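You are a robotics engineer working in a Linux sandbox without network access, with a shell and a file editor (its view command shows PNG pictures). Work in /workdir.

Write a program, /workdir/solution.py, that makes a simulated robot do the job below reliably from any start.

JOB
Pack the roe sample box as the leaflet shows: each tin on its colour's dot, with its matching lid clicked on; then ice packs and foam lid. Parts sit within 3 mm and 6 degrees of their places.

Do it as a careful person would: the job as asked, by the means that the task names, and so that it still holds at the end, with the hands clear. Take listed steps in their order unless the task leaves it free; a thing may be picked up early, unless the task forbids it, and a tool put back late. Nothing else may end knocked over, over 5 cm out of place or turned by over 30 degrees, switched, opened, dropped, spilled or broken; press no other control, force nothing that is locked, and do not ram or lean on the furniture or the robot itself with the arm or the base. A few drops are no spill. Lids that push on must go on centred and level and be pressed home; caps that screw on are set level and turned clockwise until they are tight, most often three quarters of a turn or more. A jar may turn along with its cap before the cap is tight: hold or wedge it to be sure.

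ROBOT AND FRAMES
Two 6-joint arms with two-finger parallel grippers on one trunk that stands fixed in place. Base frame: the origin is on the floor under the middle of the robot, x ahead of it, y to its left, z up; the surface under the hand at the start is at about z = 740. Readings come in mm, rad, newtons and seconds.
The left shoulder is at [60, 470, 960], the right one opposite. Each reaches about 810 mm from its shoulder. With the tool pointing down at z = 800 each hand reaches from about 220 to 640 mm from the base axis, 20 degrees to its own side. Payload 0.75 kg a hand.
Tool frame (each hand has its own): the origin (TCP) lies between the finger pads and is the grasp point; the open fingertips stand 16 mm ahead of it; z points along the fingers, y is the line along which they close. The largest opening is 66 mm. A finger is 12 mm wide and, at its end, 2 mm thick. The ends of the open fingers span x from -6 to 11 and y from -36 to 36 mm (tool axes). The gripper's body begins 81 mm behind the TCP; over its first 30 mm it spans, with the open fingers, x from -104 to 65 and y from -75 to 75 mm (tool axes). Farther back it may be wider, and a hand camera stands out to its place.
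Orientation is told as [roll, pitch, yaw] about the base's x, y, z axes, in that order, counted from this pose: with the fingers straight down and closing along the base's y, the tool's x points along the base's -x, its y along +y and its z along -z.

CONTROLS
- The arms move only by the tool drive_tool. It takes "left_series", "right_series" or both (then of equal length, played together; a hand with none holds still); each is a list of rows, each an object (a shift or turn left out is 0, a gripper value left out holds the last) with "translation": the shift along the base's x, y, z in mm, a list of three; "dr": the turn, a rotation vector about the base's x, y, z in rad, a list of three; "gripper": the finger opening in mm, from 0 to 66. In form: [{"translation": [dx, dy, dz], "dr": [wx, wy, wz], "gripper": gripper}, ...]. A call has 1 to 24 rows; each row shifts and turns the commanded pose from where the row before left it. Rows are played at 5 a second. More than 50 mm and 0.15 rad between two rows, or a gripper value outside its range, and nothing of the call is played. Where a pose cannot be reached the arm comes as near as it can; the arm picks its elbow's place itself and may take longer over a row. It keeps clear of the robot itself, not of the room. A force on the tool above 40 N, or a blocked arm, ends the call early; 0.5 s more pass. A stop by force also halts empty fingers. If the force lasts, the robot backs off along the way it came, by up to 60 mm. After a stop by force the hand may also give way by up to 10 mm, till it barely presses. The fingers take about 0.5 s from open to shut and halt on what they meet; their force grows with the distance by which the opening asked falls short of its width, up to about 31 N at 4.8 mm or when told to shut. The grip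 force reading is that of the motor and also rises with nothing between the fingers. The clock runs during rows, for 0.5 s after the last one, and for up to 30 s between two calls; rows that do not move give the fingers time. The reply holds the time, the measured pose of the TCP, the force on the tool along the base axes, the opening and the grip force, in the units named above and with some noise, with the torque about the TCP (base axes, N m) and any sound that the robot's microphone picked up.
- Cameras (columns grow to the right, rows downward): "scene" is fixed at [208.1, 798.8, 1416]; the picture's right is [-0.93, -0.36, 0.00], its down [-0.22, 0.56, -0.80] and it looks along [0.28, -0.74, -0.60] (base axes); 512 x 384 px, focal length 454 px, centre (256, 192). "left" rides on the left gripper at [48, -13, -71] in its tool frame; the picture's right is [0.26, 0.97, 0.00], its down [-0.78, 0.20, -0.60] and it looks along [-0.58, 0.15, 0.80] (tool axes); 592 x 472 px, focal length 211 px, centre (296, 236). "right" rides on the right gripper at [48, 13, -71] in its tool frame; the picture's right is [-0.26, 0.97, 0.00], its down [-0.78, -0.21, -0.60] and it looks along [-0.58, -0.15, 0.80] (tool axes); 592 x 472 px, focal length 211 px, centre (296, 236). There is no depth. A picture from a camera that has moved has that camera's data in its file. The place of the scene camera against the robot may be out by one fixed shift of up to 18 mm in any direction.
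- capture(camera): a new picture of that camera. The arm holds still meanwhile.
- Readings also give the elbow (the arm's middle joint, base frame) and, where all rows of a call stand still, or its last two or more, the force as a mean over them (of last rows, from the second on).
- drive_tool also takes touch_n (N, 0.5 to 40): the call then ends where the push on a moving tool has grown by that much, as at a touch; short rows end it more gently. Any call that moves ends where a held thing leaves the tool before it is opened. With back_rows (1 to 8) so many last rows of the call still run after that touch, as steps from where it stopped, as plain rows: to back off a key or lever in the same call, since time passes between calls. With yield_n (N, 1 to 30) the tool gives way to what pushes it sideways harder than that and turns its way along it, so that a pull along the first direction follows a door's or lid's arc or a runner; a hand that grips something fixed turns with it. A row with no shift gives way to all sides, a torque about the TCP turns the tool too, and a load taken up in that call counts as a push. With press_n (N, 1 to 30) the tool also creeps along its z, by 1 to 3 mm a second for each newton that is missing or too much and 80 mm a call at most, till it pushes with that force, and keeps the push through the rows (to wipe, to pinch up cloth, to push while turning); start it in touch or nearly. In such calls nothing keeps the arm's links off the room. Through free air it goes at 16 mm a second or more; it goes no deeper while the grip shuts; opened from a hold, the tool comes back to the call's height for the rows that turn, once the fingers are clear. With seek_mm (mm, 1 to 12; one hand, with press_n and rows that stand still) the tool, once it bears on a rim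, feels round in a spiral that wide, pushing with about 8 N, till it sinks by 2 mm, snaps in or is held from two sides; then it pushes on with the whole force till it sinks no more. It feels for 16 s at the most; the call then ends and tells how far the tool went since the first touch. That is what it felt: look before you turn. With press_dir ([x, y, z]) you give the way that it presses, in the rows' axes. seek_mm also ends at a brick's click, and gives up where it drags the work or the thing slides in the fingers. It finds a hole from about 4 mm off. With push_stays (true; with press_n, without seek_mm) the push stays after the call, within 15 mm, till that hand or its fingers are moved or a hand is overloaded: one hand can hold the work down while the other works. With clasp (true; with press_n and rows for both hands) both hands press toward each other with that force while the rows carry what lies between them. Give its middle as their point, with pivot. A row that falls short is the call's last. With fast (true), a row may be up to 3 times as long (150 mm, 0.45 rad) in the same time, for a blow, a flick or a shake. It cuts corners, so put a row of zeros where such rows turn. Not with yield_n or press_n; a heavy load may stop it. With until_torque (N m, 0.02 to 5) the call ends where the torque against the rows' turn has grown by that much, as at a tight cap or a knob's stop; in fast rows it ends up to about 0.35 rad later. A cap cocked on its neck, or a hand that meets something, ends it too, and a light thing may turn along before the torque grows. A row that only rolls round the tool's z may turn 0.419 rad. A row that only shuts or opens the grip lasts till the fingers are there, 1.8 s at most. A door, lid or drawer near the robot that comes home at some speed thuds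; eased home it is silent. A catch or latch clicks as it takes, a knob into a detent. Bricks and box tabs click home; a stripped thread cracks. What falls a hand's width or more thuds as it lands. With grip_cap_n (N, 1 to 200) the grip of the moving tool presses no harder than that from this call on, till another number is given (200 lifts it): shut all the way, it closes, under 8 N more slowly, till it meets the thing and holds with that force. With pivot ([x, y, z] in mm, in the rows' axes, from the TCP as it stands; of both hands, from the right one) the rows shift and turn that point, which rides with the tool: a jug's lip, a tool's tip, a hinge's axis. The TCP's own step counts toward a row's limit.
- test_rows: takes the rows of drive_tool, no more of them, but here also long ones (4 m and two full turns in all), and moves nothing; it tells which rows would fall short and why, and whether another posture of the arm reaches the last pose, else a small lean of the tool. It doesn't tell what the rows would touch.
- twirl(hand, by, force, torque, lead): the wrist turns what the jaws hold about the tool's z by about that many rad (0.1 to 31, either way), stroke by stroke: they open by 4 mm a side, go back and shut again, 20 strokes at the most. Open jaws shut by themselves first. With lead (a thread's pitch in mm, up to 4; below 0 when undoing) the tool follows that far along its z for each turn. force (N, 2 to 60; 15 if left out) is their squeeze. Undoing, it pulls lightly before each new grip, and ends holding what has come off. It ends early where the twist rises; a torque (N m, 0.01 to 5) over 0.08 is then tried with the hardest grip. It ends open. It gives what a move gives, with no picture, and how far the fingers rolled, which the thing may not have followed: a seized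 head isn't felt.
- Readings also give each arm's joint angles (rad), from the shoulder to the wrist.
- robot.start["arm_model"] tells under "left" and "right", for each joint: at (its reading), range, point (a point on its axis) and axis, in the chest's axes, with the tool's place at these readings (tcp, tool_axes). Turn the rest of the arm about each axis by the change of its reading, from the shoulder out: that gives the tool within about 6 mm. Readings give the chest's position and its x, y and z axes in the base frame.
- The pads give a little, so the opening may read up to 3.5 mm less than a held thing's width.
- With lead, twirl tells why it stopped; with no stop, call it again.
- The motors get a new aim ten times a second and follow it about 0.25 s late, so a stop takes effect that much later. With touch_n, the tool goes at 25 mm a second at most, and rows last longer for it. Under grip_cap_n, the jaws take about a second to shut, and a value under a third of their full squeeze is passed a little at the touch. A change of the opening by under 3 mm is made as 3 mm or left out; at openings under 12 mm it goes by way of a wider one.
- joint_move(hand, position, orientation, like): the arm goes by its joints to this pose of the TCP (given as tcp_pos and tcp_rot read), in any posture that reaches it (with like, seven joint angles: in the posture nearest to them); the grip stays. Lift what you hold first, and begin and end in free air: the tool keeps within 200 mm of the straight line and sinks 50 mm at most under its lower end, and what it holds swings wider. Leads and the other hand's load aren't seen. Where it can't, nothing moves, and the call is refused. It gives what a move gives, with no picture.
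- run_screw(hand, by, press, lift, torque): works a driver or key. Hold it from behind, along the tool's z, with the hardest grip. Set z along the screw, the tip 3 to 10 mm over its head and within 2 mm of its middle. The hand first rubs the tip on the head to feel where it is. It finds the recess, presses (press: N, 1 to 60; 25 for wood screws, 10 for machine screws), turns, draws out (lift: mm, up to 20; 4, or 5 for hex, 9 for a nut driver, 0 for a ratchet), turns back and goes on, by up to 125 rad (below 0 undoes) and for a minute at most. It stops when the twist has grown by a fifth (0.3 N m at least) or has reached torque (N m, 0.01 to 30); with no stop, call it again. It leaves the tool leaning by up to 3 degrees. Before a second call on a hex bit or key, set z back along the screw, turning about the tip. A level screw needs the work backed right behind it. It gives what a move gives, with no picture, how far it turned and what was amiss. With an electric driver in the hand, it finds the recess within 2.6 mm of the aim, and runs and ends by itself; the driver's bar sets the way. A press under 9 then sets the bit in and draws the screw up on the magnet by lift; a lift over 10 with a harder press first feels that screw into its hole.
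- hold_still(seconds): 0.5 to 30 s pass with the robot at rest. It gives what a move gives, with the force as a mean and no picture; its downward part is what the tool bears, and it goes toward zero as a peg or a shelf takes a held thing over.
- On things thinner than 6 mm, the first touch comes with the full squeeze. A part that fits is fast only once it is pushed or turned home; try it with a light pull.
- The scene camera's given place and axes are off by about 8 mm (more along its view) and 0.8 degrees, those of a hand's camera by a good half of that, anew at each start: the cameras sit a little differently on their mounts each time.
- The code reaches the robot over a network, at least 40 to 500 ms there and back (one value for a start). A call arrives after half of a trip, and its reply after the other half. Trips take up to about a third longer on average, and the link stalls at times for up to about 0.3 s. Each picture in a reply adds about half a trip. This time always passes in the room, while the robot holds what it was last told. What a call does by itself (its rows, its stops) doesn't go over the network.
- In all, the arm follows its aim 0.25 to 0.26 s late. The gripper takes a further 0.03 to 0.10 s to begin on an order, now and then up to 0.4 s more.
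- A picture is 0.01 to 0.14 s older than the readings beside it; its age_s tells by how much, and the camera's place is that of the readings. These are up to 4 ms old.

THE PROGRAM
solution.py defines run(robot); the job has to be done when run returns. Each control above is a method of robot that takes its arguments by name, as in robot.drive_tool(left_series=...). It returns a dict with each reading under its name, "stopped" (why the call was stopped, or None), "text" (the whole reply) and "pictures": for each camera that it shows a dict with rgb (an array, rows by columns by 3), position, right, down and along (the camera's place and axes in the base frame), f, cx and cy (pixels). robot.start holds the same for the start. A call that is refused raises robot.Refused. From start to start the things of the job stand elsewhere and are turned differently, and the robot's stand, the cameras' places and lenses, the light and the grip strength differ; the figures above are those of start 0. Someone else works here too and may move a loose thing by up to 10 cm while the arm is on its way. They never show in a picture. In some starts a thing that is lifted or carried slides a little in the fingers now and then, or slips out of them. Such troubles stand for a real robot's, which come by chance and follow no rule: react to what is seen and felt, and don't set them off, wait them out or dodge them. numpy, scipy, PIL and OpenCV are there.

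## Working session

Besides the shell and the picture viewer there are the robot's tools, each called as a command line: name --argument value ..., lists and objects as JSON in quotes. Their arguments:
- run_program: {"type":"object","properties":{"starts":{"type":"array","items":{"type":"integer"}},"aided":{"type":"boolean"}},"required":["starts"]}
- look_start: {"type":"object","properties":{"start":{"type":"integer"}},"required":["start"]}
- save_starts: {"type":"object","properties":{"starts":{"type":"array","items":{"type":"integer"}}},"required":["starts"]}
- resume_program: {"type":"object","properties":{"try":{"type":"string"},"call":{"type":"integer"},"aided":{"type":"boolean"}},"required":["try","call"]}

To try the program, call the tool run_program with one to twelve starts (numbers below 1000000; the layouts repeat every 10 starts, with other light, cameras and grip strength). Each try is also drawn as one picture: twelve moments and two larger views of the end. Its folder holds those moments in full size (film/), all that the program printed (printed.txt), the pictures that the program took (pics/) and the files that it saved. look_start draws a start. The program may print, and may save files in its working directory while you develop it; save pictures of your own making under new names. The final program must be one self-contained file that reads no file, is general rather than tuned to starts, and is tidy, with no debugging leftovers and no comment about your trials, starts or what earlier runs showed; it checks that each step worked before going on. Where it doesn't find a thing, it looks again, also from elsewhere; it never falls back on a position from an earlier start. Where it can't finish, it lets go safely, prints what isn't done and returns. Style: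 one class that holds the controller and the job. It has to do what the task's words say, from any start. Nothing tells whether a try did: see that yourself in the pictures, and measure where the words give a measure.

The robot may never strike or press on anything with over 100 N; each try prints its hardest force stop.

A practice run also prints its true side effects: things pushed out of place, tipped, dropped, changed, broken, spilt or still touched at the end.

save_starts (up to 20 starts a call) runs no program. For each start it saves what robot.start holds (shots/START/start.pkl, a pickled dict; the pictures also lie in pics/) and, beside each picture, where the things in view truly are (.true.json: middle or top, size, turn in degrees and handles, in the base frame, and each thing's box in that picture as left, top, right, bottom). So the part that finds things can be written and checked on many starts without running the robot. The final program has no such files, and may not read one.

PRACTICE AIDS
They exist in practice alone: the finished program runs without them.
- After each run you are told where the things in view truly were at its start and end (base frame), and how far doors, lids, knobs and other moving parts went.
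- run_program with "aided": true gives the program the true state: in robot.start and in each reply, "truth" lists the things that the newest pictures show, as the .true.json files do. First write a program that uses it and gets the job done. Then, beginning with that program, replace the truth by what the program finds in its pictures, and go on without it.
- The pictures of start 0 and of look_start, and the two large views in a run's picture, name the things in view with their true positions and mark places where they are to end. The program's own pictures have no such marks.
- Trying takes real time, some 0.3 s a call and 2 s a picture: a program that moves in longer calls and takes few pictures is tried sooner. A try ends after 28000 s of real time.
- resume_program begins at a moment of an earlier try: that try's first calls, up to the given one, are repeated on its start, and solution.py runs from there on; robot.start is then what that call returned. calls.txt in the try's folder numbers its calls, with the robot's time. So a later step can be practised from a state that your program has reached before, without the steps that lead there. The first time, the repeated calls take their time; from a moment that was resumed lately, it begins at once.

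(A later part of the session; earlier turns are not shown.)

```bash
cd /workdir && ls && wc -l src/*.py && cat src/a_head.py src/a_init.py
```

```text
base.py
build.py
dev.py
e1.py
e2.py
e3.py
e4.py
ed.py
f1.py
f2.py
f3.py
f4.py
f5.py
f6.py
f7.py
f8.py
f9.py
geo.py
mont.py
o2.py
off.py
pics
rec.py
runs
s1.py
s2.py
shots
sl.py
sm.py
solution.py
src
start0
t1.py
t2.py
t3.py
t4.py
t5.py
t6.py
t7.py
t8.py
t9.py
truth.py
u1.py
u2.py
u3.py
u4.py
u5.py
u6.py
u7.py
u8.py
v
w1.py
w2.py
w3.py
x1.py
x2.py
x3.py
x4.py
  127 src/a_head.py
   20 src/a_init.py
  394 src/b_see.py
  173 src/b_things.py
  148 src/c_move.py
  164 src/d_plan.py
   64 src/e_survey.py
  249 src/f_job.py
 1339 total
"""Pack the roe sample box: tins, their lids, the ice packs, the foam lid.

Lengths are in mm, angles in rad. A pose is a 4 x 4 matrix. A thing's own frame
stands in the middle of its underside, with x along its length.
"""
from collections import Counter
from types import SimpleNamespace as Record

import cv2
import numpy as np
from scipy.spatial.transform import Rotation

HANDS = ("left", "right")
UPPER_ARM, FOREARM, HAND_LENGTH = np.array([60.0, 0.0, 300.0]), 300.0, 199.7
TOOL_DOWN = np.diag([-1.0, 1.0, -1.0, 1.0])
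FLANGE = np.array([[0.0, 0.0, 1.0], [0.0, 1.0, 0.0], [-1.0, 0.0, 0.0]])
TIP = 16.0                      # the fingertips stand this far ahead of the TCP
WIDE = 66.0                     # largest opening
SLACK = np.array([2.0, 11.0, 6.5, 1.5, 3.0, 2.0]) * 1e-3    # by which friction keeps each joint behind its aim
STIFFNESS = np.array([43.0, 265.0, 227.0, 11.0, 37.0, 10.0])  # of the joints, N m per rad
JOINT_LOW, JOINT_HIGH = np.array([[-2.0, -1.0, 0.5, -1.9, 0.22, -2.7], [2.0, 1.18, 2.85, 1.9, 2.05, 2.7]])

# The table's level defines the height in the world frame; the arms are calibrated to it.
TABLE = 740.0
# Half length, half width and height.
SIZE = {"tin": (23.0, 23.0, 34.0), "lid": (26.5, 26.5, 12.0), "pack": (60.0, 10.0, 40.0),
        "cover": (163.0, 93.0, 22.0), "box": (163.0, 93.0, 62.0)}
ROUND, COLOURS = ("tin", "lid"), ("orange", "black", "yellow")
MARK = {"tin": 21.5, "lid": 21.15}  # radius of the sharpest ring on top: a tin's mouth, a lid's print
BOX_WALL, BOX_FLOOR, BOX_DECK, BOX_ROUNDING = 16.0, 14.0, 26.0, 6.0
POCKETS = [(x, y) for x in (-70.0, 0.0, 70.0) for y in (-35.0, 35.0)]
POCKET_RADIUS, DOT_RADIUS = 23.7, 15.7
SLOTS, SLOT_SIZE = (-122.0, 122.0), (10.8, 60.8)
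HANDLE = (50.0, 13.0, 44.0)     # of the foam lid ("cover")
PLUG = 10.0                     # of the foam lid, below its plate
# Height of the fingertips on a thing, its width there, and the opening to take it with.
GRASP = {"tin": (22.0, 46.0, WIDE), "lid": (5.0, 53.0, WIDE), "pack": (31.0, 20.0, 44.0), "cover": (30.0, 25.0, 56.0)}
# Height of a thing's seat in the box, how deep it sinks into it, and by how much the fingers open there.
SEAT = {"tin": (14.0, 12.0, 10.0), "lid": (38.0, 10.7, 7.0), "pack": (14.0, 12.0, 5.0), "cover": (62.0 - PLUG, PLUG, 30.0)}
RETRY_SHIFTS = [(0, 0), (-1.5, 0), (1.5, 0)]   # of the aim at a seat; along the camera's view, where sight is least sure
CLEAR = TABLE + 92.0            # what is moved about stays above this level
RELAY_COST = 12.0               # of setting a thing down for a new grip, against the costs of poses
PATIENCE = 10                   # goes at one step
LEAFLET_SLOPE, LEAFLET_HEIGHT = 2.5, 260.0

# Grid of the views from above.
CELL, GRID_X, GRID_Y = 2.5, (170.0, 900.0), (-900.0, 700.0)


def turn(axis, angle):
    return Rotation.from_rotvec(np.eye(3)["xyz".index(axis)] * angle).as_matrix()


def pose(position=(0, 0, 0), rotation=np.eye(3)):
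    matrix = np.eye(4)
    matrix[:3, :3], matrix[:3, 3] = rotation, position
    return matrix


def inverse(matrix):
    return pose(-matrix[:3, :3].T @ matrix[:3, 3], matrix[:3, :3].T)


def carry(matrix, points):
    return np.asarray(points, float) @ matrix[:3, :3].T + matrix[:3, 3]


def nudge(matrix, step):
    """The pose shifted by step[:3] and turned about its own origin by step[3:] (world axes)."""
    return pose(matrix[:3, 3] + step[:3], Rotation.from_rotvec(step[3:]).as_matrix() @ matrix[:3, :3])


def between(start, end):
    """The step that nudges start to end."""
    return np.r_[end[:3, 3] - start[:3, 3], Rotation.from_matrix(end[:3, :3] @ start[:3, :3].T).as_rotvec()]


def heading(matrix):
    return np.arctan2(matrix[1, 0], matrix[0, 0])


def lean(matrix):
    return np.arccos(np.clip(matrix[2, 2], -1, 1))


def distance(one, other):
    return np.linalg.norm(one[:2, 3] - other[:2, 3])


def upright(matrix, height):
    return pose([*matrix[:2, 3], height], turn("z", heading(matrix)))


def raised(matrix, height):
    return pose([0, 0, height]) @ matrix


def pointing(tip, bearing, tilt, side=0.0):
    """The tool with its fingertips at a point, leaning from straight down toward a bearing."""
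    axes = turn("z", bearing) @ turn("x", side) @ turn("y", -tilt) @ TOOL_DOWN[:3, :3]
    return pose(np.asarray(tip, float) - TIP * axes[:, 2], axes)


def wrap(angle, period=2 * np.pi):
    return (angle + period / 2) % period - period / 2


def ring(x, y, z, radius, count=48, thin=False):
    """Points on a level circle, each with its tangent and whether it is a thin line or an edge (seven columns)."""
    a = np.arange(count) * 2 * np.pi / count
    return np.c_[x + radius * np.cos(a), y + radius * np.sin(a), z + 0 * a, -np.sin(a), np.cos(a), 0 * a, thin + 0 * a]


def line(start, end, count, inset=0.0, way=1):
    """Points on a straight edge, in the same form."""
    start, end = np.array(start, float), np.array(end, float)
    length = np.linalg.norm(end - start)
    along = np.linspace(inset, length - inset, count)[:, None] / length
    return np.c_[start + along * (end - start), np.tile([*(way * (end - start) / length), 0], (count, 1))]


def corners(a, b, z):
    return np.array([[a, b, z], [-a, b, z], [-a, -b, z], [a, -b, z]], float)



PLINTH = (pose([-20, 0, TABLE]), 200, 700, 145, 0)      # the robot's own platform, as an obstacle

class Packer:
    """The controller and the job."""

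    def __init__(self, robot):
        self.robot, start = robot, robot.start
        self.shoulder = {hand: np.add(start["chest position"], start["arm_model"][hand]["point"][1]) for hand in HANDS}
        self.read, self.opening, self.snaps = {}, {}, 0
        self.keep_readings(start)
        self.given_mount = {hand: inverse(self.read[hand]) @ self.camera_pose(start["pictures"][hand]) for hand in HANDS}
        self.mount = dict(self.given_mount)
        self.balance = {hand: np.ones(3, np.float32) for hand in HANDS}
        self.slack = {hand: np.zeros(6) for hand in HANDS}
        x, y = np.meshgrid(np.arange(*GRID_X, CELL), np.arange(*GRID_Y, CELL), indexing="ij")
        self.grid = np.dstack([x, y, 0 * x])
        self.bare, self.pale, self.leaflet = np.zeros(x.shape, bool), np.zeros(x.shape, bool), 0 * x
        self.things, self.steps, self.held = [], [], None
        self.parked = set()
        self.start_calibration()
```

```bash
cd /workdir && cat src/b_see.py
```

```text
    # ------------------------------------------------------------------ the arms' geometry

    def links(self, hand, joints):
        """Origin and axes of each link, from the trunk to the tool."""
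        point, axes = self.shoulder[hand], np.eye(3)
        frames = [(point, axes)]
        for k, (axis, angle) in enumerate(zip("zyyxyx", joints - np.array([0, 0, np.pi / 2, 0, 0, 0]))):
            if k == 2:
                point = point + axes @ UPPER_ARM
            elif k == 3:
                point = point + FOREARM * axes[:, 0]
            axes = axes @ turn(axis, angle)
            frames.append((point, axes))
        return frames

    def forward(self, hand, joints):
        point, axes = self.links(hand, joints)[-1]
        return pose(point + HAND_LENGTH * axes[:, 0], axes @ FLANGE)

    def joints_for(self, hand, tool):
        """Joint angles, elbow up, for one tool pose or a stack of them."""
        wrist = tool[..., :3, 3] - HAND_LENGTH * tool[..., :3, 2] - self.shoulder[hand]
        upper, kink = np.linalg.norm(UPPER_ARM), np.arctan2(UPPER_ARM[0], UPPER_ARM[2])
        waist = np.arctan2(wrist[..., 1], wrist[..., 0])
        bend = np.arccos(np.clip(((wrist ** 2).sum(-1) - upper ** 2 - FOREARM ** 2) / (2 * upper * FOREARM), -1, 1))
        lift = (np.arctan2(np.hypot(wrist[..., 0], wrist[..., 1]), wrist[..., 2])
                - np.arctan2(FOREARM * np.sin(bend), upper + FOREARM * np.cos(bend)))
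        forearm = Rotation.from_euler("ZY", np.stack([waist, lift + bend - np.pi / 2], -1)).as_matrix()
        m = np.swapaxes(forearm, -1, -2) @ tool[..., :3, :3] @ FLANGE.T
        return np.stack([waist, lift - kink, bend + kink, np.arctan2(m[..., 1, 0], -m[..., 2, 0]),
                         np.arccos(np.clip(m[..., 0, 0], -1, 1)), np.arctan2(m[..., 0, 1], m[..., 0, 2])], -1)

    # ------------------------------------------------------------------ calibration
    # One Kalman filter holds, for each arm, small errors of its links and joints and a local
    # remainder, and also a shift of the box. They explain how the truth differs from the readings.

    def start_calibration(self):
        links = np.tile([3.0, 3.0, 3.0, 0.008, 0.008, 0.008], 7)
        joints = np.outer([0.02, 0.02, 0.025, 0.04, 0.04, 0.04], [1.0, 0.15, 0.15]).ravel()
        self.remainder = np.array([0.7, 0.7, 0.7, 0.002, 0.002, 0.002])
        arm = np.r_[links, joints, self.remainder]
        self.part = {hand: slice(k * len(arm), (k + 1) * len(arm)) for k, hand in enumerate(HANDS)}
        self.spread = np.diag(np.r_[arm, arm, 40.0, 40.0, 0.2] ** 2)
        self.errors = np.zeros(len(self.spread))
        self.last_sight = {}

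    def sensitivity(self, hand, read, point):
        """How each error of the arm shifts and turns what rides on the tool, at a point."""
        joints = self.joints_for(hand, read)
        frames = self.links(hand, joints)

        def free(origin, axes):
            return np.block([[axes, np.cross(axes.T, point - origin).T], [np.zeros((3, 3)), axes]])

        columns = [free(*frame) for frame in frames]
        for frame, axis, angle in zip(frames[1:], (5, 4, 4, 3, 4, 3), joints):
            columns.append(np.outer(free(*frame)[:, axis], [1, np.sin(angle), np.cos(angle)]))
        return np.hstack(columns + [free(read[:3, 3], np.eye(3))])

    def true_pose(self, hand, read):
        return nudge(read, self.sensitivity(hand, read, read[:3, 3]) @ self.errors[self.part[hand]])

    def read_pose(self, hand, true):
        read = true
        for _ in range(4):
            read = nudge(read, between(self.true_pose(hand, read), true))
        return read

    def tool(self, hand):
        return self.true_pose(hand, self.read[hand])

    def box_pose(self):
        return nudge(self.box_found, np.r_[self.errors[-3:-1], 0, 0, 0, self.errors[-1]])

    def aim_view(self, view):
        """Give a picture its camera's true pose. The local remainder fades as the hand moves on."""
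        if view.hand in self.last_sight:
            step = between(self.last_sight[view.hand], view.read)
            keep = np.exp(-(np.linalg.norm(step[:3]) + 200 * np.linalg.norm(step[3:])) / 150)
            local = np.arange(self.part[view.hand].stop - 6, self.part[view.hand].stop)
            self.errors[local] *= keep
            self.spread[local] *= keep
            self.spread[:, local] *= keep
            self.spread[local, local] += (1 - keep ** 2) * self.remainder ** 2
        self.last_sight[view.hand] = view.read
        view.camera = self.true_pose(view.hand, view.read) @ self.mount[view.hand]

    def sight(self, view, kind, guess, reaches, start=None, hidden=None):
        """Fit the box, or a thing that stands level, allowing for the doubt about the camera's pose."""
        effect = np.zeros((6, len(self.errors)))
        effect[:, self.part[view.hand]] = -self.sensitivity(view.hand, view.read, guess[:3, 3])
        if kind in ("box", "contents"):
            effect[[0, 1, 5], [-3, -2, -1]] = 1
            own = np.array([0.1, 0.1, 0.1, 0.0007, 0.0007, 0.0007]) * (1 if kind == "box" else 7)
        else:
            own = np.array([30, 30, 1.5 if kind == "tin" else 0.6, 0.006, 0.006, 0.3])
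        prior = effect @ self.spread @ effect.T + np.diag(own ** 2)
        fit = self.fit(view, kind, guess, prior, reaches, start, hidden)
        fit.effect = effect
        return fit

    def learn(self, view, fit):
        """Take a good fit into the calibration; gives the thing's pose under the new one."""
        seen = inverse(view.camera) @ fit.pose
        gain = self.spread @ fit.effect.T @ np.linalg.inv(fit.prior)
        self.errors += gain @ fit.step
        self.spread -= gain @ (fit.prior - fit.spread) @ gain.T
        view.camera = self.true_pose(view.hand, view.read) @ self.mount[view.hand]
        return view.camera @ seen

    # ------------------------------------------------------------------ pictures

    def make_view(self, hand, picture):
        given = self.camera_pose(picture)
        self.read[hand] = given @ inverse(self.given_mount[hand])
        return Record(hand=hand, rgb=picture["rgb"].astype(np.float32) * self.balance[hand], read=self.read[hand],
                      opening=self.opening[hand], f=picture["f"], camera=given, backdrop=None,
                      centre=np.array([picture["cx"], picture["cy"]]) - 0.5)

    @staticmethod
    def camera_pose(picture):
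        axes = np.array([picture["right"], picture["down"], picture["along"]]).T
        return pose(picture["position"], Rotation.from_matrix(axes).as_matrix())

    @staticmethod
    def project(view, points):
        seen = carry(inverse(view.camera), points)
        return seen[..., :2] / np.maximum(seen[..., 2:], 1.0) * view.f + view.centre

    @staticmethod
    def sample(image, pixels, outside=0):
        pixels = np.clip(pixels, -9, 9999).astype(np.float32).reshape(len(pixels), -1, 2)
        return cv2.remap(image, pixels, None, cv2.INTER_LINEAR, borderMode=cv2.BORDER_CONSTANT, borderValue=outside)

    def from_above(self, view, mask, height, outside=0):
        """A mask of the picture, laid on the grid at a height."""
        return self.sample(mask.astype(np.float32), self.project(view, self.grid + [0, 0, height]), outside)

    @staticmethod
    def colours(view):
        """Masks of the table, of blue plastic and of white foam."""
        red, green, blue = cv2.split(cv2.GaussianBlur(view.rgb, (0, 0), 0.7) + 4)
        blues = (blue > 1.27 * green) & (blue > 1.5 * red)
        table = (red < 0.8 * green) & (blue > 0.82 * green) & ~blues
        level = (cv2.blur(green * table, (121, 121)) + 1) / (cv2.blur(table.astype(np.float32), (121, 121)) + 0.011)
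        pale = (np.minimum(red, blue) > 0.82 * green) & (green > 0.82 * red) & (green > 1.1 * level)
        return table & (green > 0.42 * level), blues, pale

    def colour_of(self, view, kind, place, hidden):
        """The colour of a tin's roe, of a lid or of a dot."""
        height, radius = (0, 10) if kind == "dot" else (SIZE[kind][2], 16)
        points = np.vstack([ring(0, 0, height, share * radius, 24)[:, :3] for share in (0.3, 0.6, 0.8, 1.0)])
        pixels = self.project(view, carry(place, points))
        shown = self.sample(hidden, pixels, 1)[:, 0] == 0
        if shown.sum() < 20:
            return None
        red, green, blue = np.median(self.sample(view.rgb, pixels[shown])[:, 0], 0) + 4
        if red - blue < 0.22 * red:
            return "black"
        return "orange" if green - blue < (0.43 if kind == "tin" else 0.62) * (red - blue) else "yellow"

    def cover_up(self, view, solids=(), margin=3):
        """Mask of what the fingers and some solids, given as (kind, pose), hide in a picture."""
        mask = np.zeros(view.rgb.shape[:2], np.uint8)
        tool = view.camera @ inverse(self.mount[view.hand])
        for side in (-1, 1):
            top, tip, end, inner = self.project(view, carry(tool, self.finger(side, view.opening)))
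            far = [a + 2000 * (b - a) / np.linalg.norm(b - a) for a, b in ((end, inner), (tip, top))]
            cv2.fillPoly(mask, [np.array([tip, end] + far).round().astype(np.int32)], 1)
        for kind, place in solids:
            a, b, height = SIZE[kind]
            foot = ring(0, 0, 0, a, 24)[:, :3] if kind in ROUND else corners(a, b, 0)
            seen = carry(inverse(view.camera) @ place, np.vstack([foot, foot + [0, 0, height]]))
            front, behind = seen[seen[:, 2] >= 5], seen[seen[:, 2] < 5]
            if len(front):
                share = (front[:, None, 2:] - 5) / (front[:, None, 2:] - behind[None, :, 2:])
                cuts = (front[:, None] + share * (behind[None] - front[:, None])).reshape(-1, 3)
                seen = np.vstack([front, cuts])
                pixels = seen[:, :2] / seen[:, 2:] * view.f + view.centre
                cv2.fillConvexPoly(mask, cv2.convexHull(pixels.round().astype(np.int32)), 1)
        return cv2.dilate(mask, np.ones((2 * margin + 1,) * 2, np.uint8))

    # ------------------------------------------------------------------ outlines and their fit

    @staticmethod
    def finger(side, opening):
        """Four points on a finger's outline: outer edge, both ends of the tip, inner edge."""
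        points = np.array([[13.3, 18.6, -24.0], [4.8, 2.46, 16.0], [-4.8, 0.07, 15.75], [-22.5, 4.87, -34.0]])
        return (points + [0, opening / 2, 0]) * [1, side, 1]

    def outline(self, kind, eye, fine):
        """The edges of a thing that show from a point, in its own frame: its contour, or its sharpest ones."""
        if kind == "fingers":
            edges = []
            for side in (-1, 1):
                top, tip, end, inner = self.finger(side, WIDE)
                edges += [line(top, tip, 20, 3, way=side), line(tip - [0, 2.32 * side, 0], end, 8, 2, way=side),
                          line(end, inner, 20, 3, way=side)]
            return np.vstack(edges)
        if kind == "contents":
            tops = {tuple(step.seat[:2, 3]): step for step in self.steps if step.done and step.kind in ROUND}
            return np.vstack([ring(*carry(step.seat, [0, 0, SIZE[step.kind][2]]), MARK[step.kind], thin=step.kind == "lid")
                              for step in tops.values()])
        if kind.endswith(" top"):
            edges = self.outline(kind[:-4], eye, fine)
            return edges[edges[:, 2] > SIZE[kind[:-4]][2] - 12.5]
        a, b, height = SIZE[kind]
        if kind in ROUND:
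            return self.round_outline(kind, eye, fine)
        if kind == "pack":
            return self.block_outline(a, b, 0, height, eye, 2)
        if kind == "cover":
            return self.block_outline(a, b, 10, height, eye, 22)
        return self.box_outline(eye)

    @staticmethod
    def round_outline(kind, eye, fine):
        radius, _, height = SIZE[kind]
        top, foot = ring(0, 0, height, radius - 0.3, 72), ring(0, 0, 1.5 if kind == "tin" else 0.3, radius - 0.2, 72)
        facing = (top[:, :2] * (eye[:2] - top[:, :2])).sum(1) > 0
        edges = [foot[facing]]
        if fine:
            edges.append(ring(0, 0, height, MARK[kind], 72, thin=kind == "lid"))
        if kind == "lid" or not fine:
            edges.append(top[~facing])
        away = np.hypot(*eye[:2])
        for side in (-1, 1) if away > 1.3 * radius else ():
            x, y, _ = (radius - 0.2) * turn("z", np.arctan2(eye[1], eye[0]) + side * np.arccos(radius / away))[:, 0]
            edges.append(line((x, y, 0), (x, y, height), int(height / 4), 2, side))
        return np.vstack(edges)

    @staticmethod
    def block_outline(a, b, low, high, eye, inset):
        top, foot = corners(a, b, high), corners(a, b, low)
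        facing = [eye[1] > b, eye[0] < -a, eye[1] < -b, eye[0] > a]
        edges = []
        for k in range(4):
            level = foot if facing[k] else top
            edges.append(line(level[k], level[(k + 1) % 4], 14 if k % 2 else 30, inset))
            if facing[k] != facing[k - 1] and inset < 5:
                edges.append(line(foot[k], top[k], 12, inset, way=-1 if facing[k] else 1))
        return np.vstack(edges)

    def box_outline(self, eye):
        a, b, height = SIZE["box"]

        def through(edges, level):
            share = (level - edges[:, 2:3]) / (eye[2] - edges[:, 2:3])
            return edges[:, :2] + share * (eye[:2] - edges[:, :2])

        inside = []
        for x, y in POCKETS:
            dot = ring(x, y, BOX_FLOOR + 0.7, DOT_RADIUS, 36)
            inside.append(dot[np.hypot(*(through(dot, BOX_DECK) - [x, y]).T) < POCKET_RADIUS - 2])
            inside.append(ring(x, y, BOX_DECK, POCKET_RADIUS))
        for x in SLOTS:
            rim = corners(*SLOT_SIZE, BOX_DECK) + [x, 0, 0]
            inside += [line(rim[k - 1], rim[k], 6 if k % 2 else 24, 3) for k in range(4)]
        inside = np.vstack(inside)
        inside = inside[(abs(through(inside, height)) < [a - BOX_WALL - 2, b - BOX_WALL - 2]).all(1)]
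        edges = [inside]
        for axes, half, other in [(turn("z", k * np.pi / 2), *((b, a) if k % 2 else (a, b))) for k in range(4)]:
            for outward, middle in ((1, half - BOX_ROUNDING), (-1, half - BOX_WALL + BOX_ROUNDING)):
                across, above = outward * (eye @ axes[:, 0] - middle), eye[2] - height + BOX_ROUNDING
                if across < -5:
                    slant = BOX_ROUNDING / np.hypot(across, above)
                    x, z = middle + outward * above * slant, height - BOX_ROUNDING - across * slant
                    edges.append(line(axes @ (x, -other, z), axes @ (x, other, z), int(other / (3 if outward > 0 else 6)), 28))
        return np.vstack(edges)

    def find_edges(self, image, pixels, normals, thin, reach):
        """Offset and strength of the best edge across each point. In a mask, only edges that rise outward."""
        offsets = np.arange(-reach - 2, reach + 2.01, 0.5)
        profile = self.sample(image, pixels[:, None] + offsets[:, None] * normals[:, None])
        slope = profile[:, 4:-2] - profile[:, 2:-4]
        if slope.ndim == 3:
            grey = profile.sum(2) / 2
            sides = grey[:, 3:-3] - np.array([grey[:, :-6], grey[:, 6:]])
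            stroke = np.sqrt(np.maximum(sides[0] * sides[1], 0))
            slope = np.where(thin[:, None], stroke, np.linalg.norm(slope, axis=2))
        offsets, inner = offsets[4:-4], slope[:, 1:-1]
        peaks = (inner >= slope[:, :-2]) & (inner > slope[:, 2:])
        best = np.argmax(np.sqrt(np.maximum(inner, 0)) * peaks * np.exp(-0.5 * (offsets / reach) ** 2), 1)
        rows = np.arange(len(pixels))
        before, peak, after = (slope[rows, best + k] for k in range(3))
        shift = np.clip(0.5 * (before - after) / np.minimum(before - 2 * peak + after, -1e-6), -1, 1)
        return offsets[best] + 0.5 * shift, peak * peaks[rows, best]

    def fit(self, view, kind, guess, prior, reaches, start=None, hidden=None):
        """Fit a thing's outline to a picture's edges, from coarse to fine.

        The search begins at start, or at the guess; prior is the covariance of the step from the guess.
        Wide searches go by view.backdrop where there is one: a mask that is low on the thing.
        """
        hidden = self.cover_up(view) if hidden is None else hidden
        backdrop = view.backdrop
        weight = np.linalg.inv(prior)
        step = between(guess, guess if start is None else start)
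        result = Record(prior=prior, spread=prior, share=0.0, count=0, shown=0.0)
        for reach in reaches:
            place = nudge(guess, step)
            coarse = backdrop is not None and reach > 2
            edges = self.outline(kind, carry(inverse(place), view.camera[:3, 3]), not coarse)
            points = carry(place, edges[:, :3])
            pixels = self.project(view, points)
            along = self.project(view, points + 0.1 * edges[:, 3:6] @ place[:3, :3].T) - pixels
            normals = np.c_[-along[:, 1], along[:, 0]] / (np.linalg.norm(along, axis=1, keepdims=True) + 1e-9)
            shown = ((pixels > reach + 2) & (pixels < np.array(hidden.shape[::-1]) - reach - 3)).all(1)
            shown &= (self.sample(hidden, pixels, 1)[:, 0] == 0) & (carry(inverse(view.camera), points)[:, 2] > 15)
            if shown.sum() < 12:
                result.share, result.count = 0.0, 0
                break
            points, pixels, normals = points[shown], pixels[shown], normals[shown]
            offsets, strength = self.find_edges(backdrop if coarse else view.rgb, pixels, normals, edges[shown, 6], reach)
            strong = strength > 8
            slopes = np.stack([((self.project(view, points + move) - pixels) * normals).sum(1) / size
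                               for move, size in [(0.01 * e, 0.01) for e in np.eye(3)]
                               + [(1e-4 * np.cross(e, points - place[:3, 3]), 1e-4) for e in np.eye(3)]], 1)
            change, noise = np.zeros(6), max(0.6, 0.35 * reach)
            for scale in (reach, reach / 2, reach / 4, reach / 4, reach / 6, reach / 6):
                trust = strong / (1 + ((offsets - slopes @ change) / max(scale, 0.4)) ** 2) ** 2 / noise ** 2
                spread = np.linalg.inv(slopes.T * trust @ slopes + weight)
                change = spread @ (slopes.T * trust @ offsets - weight @ step)
            step = step + change
            good = strong & (abs(offsets - slopes @ change) < 0.6)
            result.spread, result.share, result.count, result.shown = spread, good.mean(), good.sum(), shown.mean()
            result.pixels, result.good, result.edges, result.res = pixels, good, edges[shown], np.where(strong, offsets - slopes @ change, np.nan)
        result.step, result.pose, result.surprise = step, nudge(guess, step), np.sqrt(step @ weight @ step)
        return result

    # ------------------------------------------------------------------ finding things

    def calibrate_camera(self, hand, views):
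        """White balance, and the camera's true place on the hand, by the open fingers' outline."""
        pixels = np.vstack([view.rgb[::4, ::4].reshape(-1, 3) for view in views])
        pixels = pixels[pixels.max(1) < 250]
        white = np.median(pixels[pixels.min(1) > np.percentile(pixels.min(1), 96)], 0)
        self.balance[hand] = (white.mean() / white).astype(np.float32)
        for view in views:
            view.rgb = view.rgb * self.balance[hand]
        stack = np.stack([view.rgb for view in views])
        bright = np.sort(stack.max(3), 0)[-2]
        blend = Record(**{**vars(views[0]), "camera": self.given_mount[hand], "rgb": stack.mean(0),
                          "backdrop": cv2.GaussianBlur(4 * np.clip(bright, 60, 100), (0, 0), 1.0)})
        about_camera = np.eye(6)
        about_camera[:3, 3:] = np.cross(np.eye(3), -blend.camera[:3, 3]).T
        prior = about_camera @ np.diag(np.r_[[8.0] * 3, [0.006] * 3] ** 2) @ about_camera.T
        fit = self.fit(blend, "fingers", np.eye(4), prior, (45, 30, 15, 8, 4, 2, 2), hidden=0 * bright.astype(np.uint8))
        self.mount[hand] = inverse(fit.pose) @ self.given_mount[hand]
        return fit.share > 0.6

    def disc(self, inner, outer):
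        steps = np.arange(-int(outer / CELL) - 1, int(outer / CELL) + 2) * CELL
        radius = np.hypot(*np.meshgrid(steps, steps))
        kernel = ((radius >= inner) & (radius <= outer)).astype(np.float32)
        return kernel / kernel.sum()

    def spot_box(self, view):
        """The box's rough pose by its six dots, and how clearly they show (0 to 6)."""
        high, low = view.rgb.max(2) + 4, view.rgb.min(2) + 4
        pale = (low > 0.72 * high) & (low > 0.4 * np.percentile(low, 98))
        shown = self.cover_up(view) == 0
        dotted = ~pale & shown & (view.rgb[..., 0] > 0.7 * view.rgb[..., 1])
        dots = (cv2.filter2D(self.from_above(view, dotted, TABLE + BOX_FLOOR), -1, self.disc(0, 13))
                * cv2.filter2D(self.from_above(view, pale, TABLE + BOX_FLOOR), -1, self.disc(21, 38)) ** 2)
        dots = cv2.GaussianBlur(dots, (0, 0), 1.0)
        best = (0.0, np.eye(4))
        for angle in np.radians(np.arange(-135, -44, 2)):
            shifts = (np.array(POCKETS) @ turn("z", angle)[:2, :2].T / CELL).round().astype(int)
            score = sum(np.roll(dots, tuple(-shift), (0, 1)) for shift in shifts)
            cell = np.unravel_index(score.argmax(), score.shape)
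            if score[cell] > best[0]:
                best = (score[cell], pose(self.grid[cell] + [0, 0, TABLE], turn("z", angle)))
        return best

    def sight_box(self, view, start=None):
        """Calibrate the arm by the box and by the tins in it. Gives whether enough of them showed."""
        hand = self.carried(view)
        marks, seen = [("box", hand + self.packed())], False
        if any(step.done for step in self.steps):
            marks.insert(0, ("contents", hand + [solid for solid in self.packed() if solid[0] not in ROUND]))
        for kind, solids in marks:
            hidden = self.cover_up(view, solids)
            fits = [self.sight(view, kind, self.box_pose(), reaches, start, hidden)
                    for reaches in ((10, 7, 4, 3, 2, 1.5), (4, 2, 1.5))]
            fit = max(fits, key=lambda one: one.count)
            if fit.count >= (20 if self.steps else 50) and fit.share > 0.5 and fit.surprise < 8:
                self.learn(view, fit)
                seen = True
        return seen

    def loosen_box(self):
        """The box has some play between its stops: a touch may have shifted it."""
        self.spread[-3:, -3:] += np.diag([2.0, 2.0, 0.012]) ** 2
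```

```bash
cd /workdir && cat src/b_things.py
```

```text
    def prepare(self, view):
        """Sort a picture's pixels: by colour, and by what the hand and the box hide."""
        view.masks = self.colours(view)
        view.hidden = self.cover_up(view, self.carried(view))
        view.boxed = self.cover_up(view, self.carried(view) + [("box", self.box_pose())])

    def sight_standing(self, view, kind, guess, search):
        """Fit a thing that stands on the table, within so many mm of a guess."""
        table, blue, pale = view.masks
        backdrop = ~blue if kind == "pack" else ~pale if kind == "cover" else table | blue | (view.boxed > 0)
        view.backdrop = cv2.GaussianBlur(255 * backdrop.astype(np.float32), (0, 0), 0.8)
        span = np.clip(search / self.range_to(view, guess) * view.f / 100, 4, 24)
        rough = self.sight(view, kind, guess, (round(span), round(span * 0.7), 3), hidden=view.boxed).pose
        view.backdrop = None
        eye, middle = carry(inverse(self.box_pose()), [view.camera[:3, 3], guess[:3, 3]])[:, :2]
        before_box = (np.minimum(abs(middle), eye * np.sign(middle)) > SIZE["box"][:2]).any()
        hidden = view.hidden if before_box else view.boxed
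        fit = max((self.sight(view, kind, guess, reaches, start, hidden)
                   for start, reaches in ((rough, (2, 1.5)), (rough, (5, 3, 2, 1.5)), (guess, (4, 2, 1.5)))),
                  key=lambda one: one.count * (one.surprise < 6))
        fit.kind, fit.colour = kind, self.colour_of(view, kind, fit.pose, hidden) if kind in ROUND else None
        least = 0.2 if kind == "cover" else 0.4
        fit.sound = fit.share > (0.5 if kind == "tin" else 0.62) and fit.shown > least and fit.surprise < 6
        return fit

    def sight_thing(self, view, kind, guess, search=6.0):
        """The same, but what is taken for a tin may turn out to be a lid that stands farther off."""
        fits = [self.sight_standing(view, kind, guess, search)]
        if kind == "tin":
            ray = carry(fits[0].pose, [0, 0, SIZE["tin"][2]]) - view.camera[:3, 3]
            shift = ray * (SIZE["lid"][2] - SIZE["tin"][2]) / ray[2]
            fits.append(self.sight_standing(view, "lid", upright(pose(shift) @ fits[0].pose, TABLE), search))
        return max(fits, key=lambda one: one.sound * one.share)

    def spot_things(self, view):
        """The tins, lids and ice packs that stand on the table in a picture."""
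        table, blue, _ = view.masks
        shown, eye = view.boxed == 0, view.camera[:3, 3]
        steep = np.linalg.norm(self.grid[..., :2] - eye[:2], axis=2) < 1.6 * (eye[2] - TABLE)
        solid, guesses = ~table & ~blue & shown, []
        for kind in ROUND:
            radius, _, height = SIZE[kind]
            foot = np.minimum(*(self.from_above(view, solid | ~shown, TABLE + z, 1) for z in (height / 2, height)))
            around = np.maximum(*(self.from_above(view, ~solid & shown, TABLE + z) for z in (0, height)))
            filled = cv2.filter2D(foot, -1, self.disc(0, radius - 1))
            score = filled + cv2.filter2D(around, -1, self.disc(radius + 1, radius + 7))
            top = cv2.filter2D(self.from_above(view, solid, TABLE + height), -1, self.disc(0, radius))
            score *= (filled > 0.8) & (top > 0.7) & steep
            for cell in np.argwhere((score > 1.3) & (score == cv2.dilate(score, np.ones((17, 17))))):
                guesses.append((kind, pose(self.grid[tuple(cell)] + [0, 0, TABLE])))
        foot = (self.from_above(view, blue & shown, TABLE + SIZE["pack"][2])
                * self.from_above(view, blue | ~shown, TABLE + 10, 1) > 0.5) & steep
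        count, labels = cv2.connectedComponents(cv2.morphologyEx(foot.astype(np.uint8), cv2.MORPH_CLOSE, np.ones((3, 3))))
        for label in range(1, count):
            middle, sides, angle = cv2.minAreaRect(self.grid[labels == label][:, :2].astype(np.float32))
            if 95 < max(sides) < 150 and 10 < min(sides) < 45:
                guesses.append(("pack", pose([*middle, TABLE], turn("z", np.radians(angle + 90 * (sides[1] > sides[0]))))))
        found = []
        for fit in sorted((self.sight_thing(view, *guess) for guess in guesses), key=lambda one: -one.share):
            whole = fit.shown > 0.6 or fit.kind == "pack"
            if fit.sound and whole and all(distance(fit.pose, other.pose) > 28 for other in found):
                found.append(fit)
        return found

    def take_stock(self, view):
        """Bring the list of things on the table up to date with a picture."""
        self.prepare(view)
        table, _, pale = (mask & (view.boxed == 0) for mask in view.masks)
        self.bare |= self.from_above(view, table, TABLE) > 0.5
        self.pale |= self.from_above(view, pale, TABLE + SIZE["cover"][2]) > 0.5
        for thing in self.things:
            middle = ring(0, 0, SIZE[thing.kind][2] / 2, 8, 12)[:, :3]
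            if (self.sample(table.astype(np.float32), self.project(view, carry(thing.pose, middle))) > 0.5).all():
                thing.doubt += 1 / self.range_to(view, thing.pose) ** 2
        for fit in self.spot_things(view):
            self.enter(view, fit)
        self.things = [thing for thing in self.things if thing.doubt < 0.3 * thing.weight]

    def enter(self, view, fit):
        """Add a sighting to the list. Records that stand on the same spot are one thing."""
        same = [thing for thing in self.things if thing.kind != "cover"
                and distance(thing.pose, fit.pose) < (42 if (thing.kind in ROUND) == (fit.kind in ROUND) else 28)]
        if not same:
            same = [Record(votes=Counter(), weight=0.0, doubt=0.0)]
            self.things += same
        thing, *others = sorted(same, key=lambda one: -one.weight)
        for other in others:
            thing.votes += other.votes
            self.forget(other)
        self.note(thing, view, fit)

    def forget(self, thing):
        self.things = [other for other in self.things if other is not thing]

    @staticmethod
    def range_to(view, place):
        return np.linalg.norm(view.camera[:3, 3] - place[:3, 3]) / 100

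    def note(self, thing, view, fit):
        """Take a sighting into a thing's record: a near one counts for more, and so does a late one."""
        weight = 2 * fit.share ** 4 * (fit.shown / self.range_to(view, fit.pose)) ** 2
        thing.votes[fit.kind, fit.colour] += weight
        thing.kind, thing.colour = thing.votes.most_common(1)[0][0]
        if thing.kind == fit.kind and (weight > 0.6 * thing.weight or thing.votes[fit.kind, fit.colour] == weight):
            thing.pose, thing.weight = upright(fit.pose, TABLE), min(weight, 0.1)
        thing.doubt = 0.0

    def sight_held(self, view):
        """Measure how the held thing sits in the fingers, where it may have slid. Gives whether it was found."""
        held, tool = self.held, view.camera @ inverse(self.mount[view.hand])
        axes, best = np.kron(np.eye(2), tool[:3, :3]), Record(share=0.0, count=0)
        for slide, reaches in ((1, (4, 2, 1.5)), (2, (10, 6, 4, 2, 1.5)), (4, (24, 16, 8, 4, 2, 1.5))):
            prior = axes @ np.diag(np.square([1.5 * slide, 0.6, 1.5 * slide, 0.012, 0.04 * slide, 0.012])) @ axes.T
            fit = self.fit(view, held.kind, tool @ held.pose, prior, reaches)
            if fit.count > 1.2 * best.count:
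                best = fit
        if best.share > 0.5:
            held.pose = inverse(tool) @ best.pose
        return best.share > 0.5

    def sight_seated(self, view, step):
        """Measure where a thing has come to rest in the box, by its top. Gives its pose in the box, or None."""
        guess = self.box_pose() @ step.seat
        prior = np.diag(np.square([3, 3, 4, 0.08, 0.08, 0.001 if step.kind in ROUND else 0.03]))
        fits = [self.fit(view, step.kind + " top", guess, prior, reaches, raised(guess, height))
                for height in (0, step.gate / 2, step.gate) for reaches in ((3, 2, 1.5), (8, 4, 2, 1.5))]
        fit = max(fits, key=lambda one: one.count)
        return inverse(self.box_pose()) @ fit.pose if fit.share > 0.6 and fit.count > 24 else None

    def packed(self):
        """What is in the box, as a list of solids."""
        return [(step.kind, self.box_pose() @ step.found) for step in self.steps if step.found is not None]

    def carried(self, view):
        """What the hand holds in a picture, as a list of solids."""
        if self.held is None or self.held.hand != view.hand:
            return []
        return [(self.held.kind, view.camera @ inverse(self.mount[view.hand]) @ self.held.pose)]

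    def spot_cover(self, views):
        """Find the foam lid as a pale oblong on the table, and the leaflet as what else is pale behind the box."""
        pale = self.pale & ~self.bare
        signs = pale - 1.5 * self.bare.astype(np.float32)
        steps = np.arange(-84, 85) * CELL
        best = (0.0, None)
        for angle in np.radians(np.arange(0, 180, 3)):
            along, across = abs(np.tensordot(turn("z", -angle)[:2, :2], np.meshgrid(steps, steps, indexing="ij"), 1))
            outside = np.maximum(along - SIZE["cover"][0], across - SIZE["cover"][1])
            inner, border = (outside < -4).astype(np.float32), ((outside > 4) & (outside < 20)).astype(np.float32)
            score = cv2.filter2D(signs, -1, inner / inner.sum() - 0.5 * border / border.sum(), borderType=cv2.BORDER_CONSTANT)
            cell = np.unravel_index(score.argmax(), score.shape)
            if score[cell] > best[0]:
                best = (score[cell], pose(self.grid[cell] + [0, 0, TABLE], turn("z", angle)))
        self.things = [thing for thing in self.things if thing.kind != "cover"]
        if best[0] > 0.8:
            cover = Record(kind="cover", colour=None, pose=best[1], votes=Counter(), weight=0.01, doubt=0.0)
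            self.things.append(cover)
            pale &= ~self.footprint("cover", cover.pose, 40)
            for view in views:
                fit = self.sight_thing(view, "cover", best[1], 15)
                if fit.sound and fit.shown > 0.6:
                    self.note(cover, view, fit)
        pale &= self.grid[..., 0] > self.box_pose()[0, 3] + SIZE["box"][1] + 30
        sheet = cv2.morphologyEx(pale.astype(np.uint8), cv2.MORPH_CLOSE, np.ones((9, 9)))
        sheet = cv2.morphologyEx(sheet, cv2.MORPH_OPEN, np.ones((25, 25)))
        self.leaflet = np.minimum(LEAFLET_SLOPE * CELL * cv2.distanceTransform(sheet, cv2.DIST_L2, 3), LEAFLET_HEIGHT)

    def footprint(self, kind, place, margin=0.0):
        """The cells of the grid under a thing."""
        along, across = np.moveaxis(abs((self.grid - place[:3, 3]) @ place[:3, :2]), -1, 0)
        a, b, _ = SIZE[kind]
        return np.hypot(along, across) < a + margin if kind in ROUND else (along < a + margin) & (across < b + margin)
```

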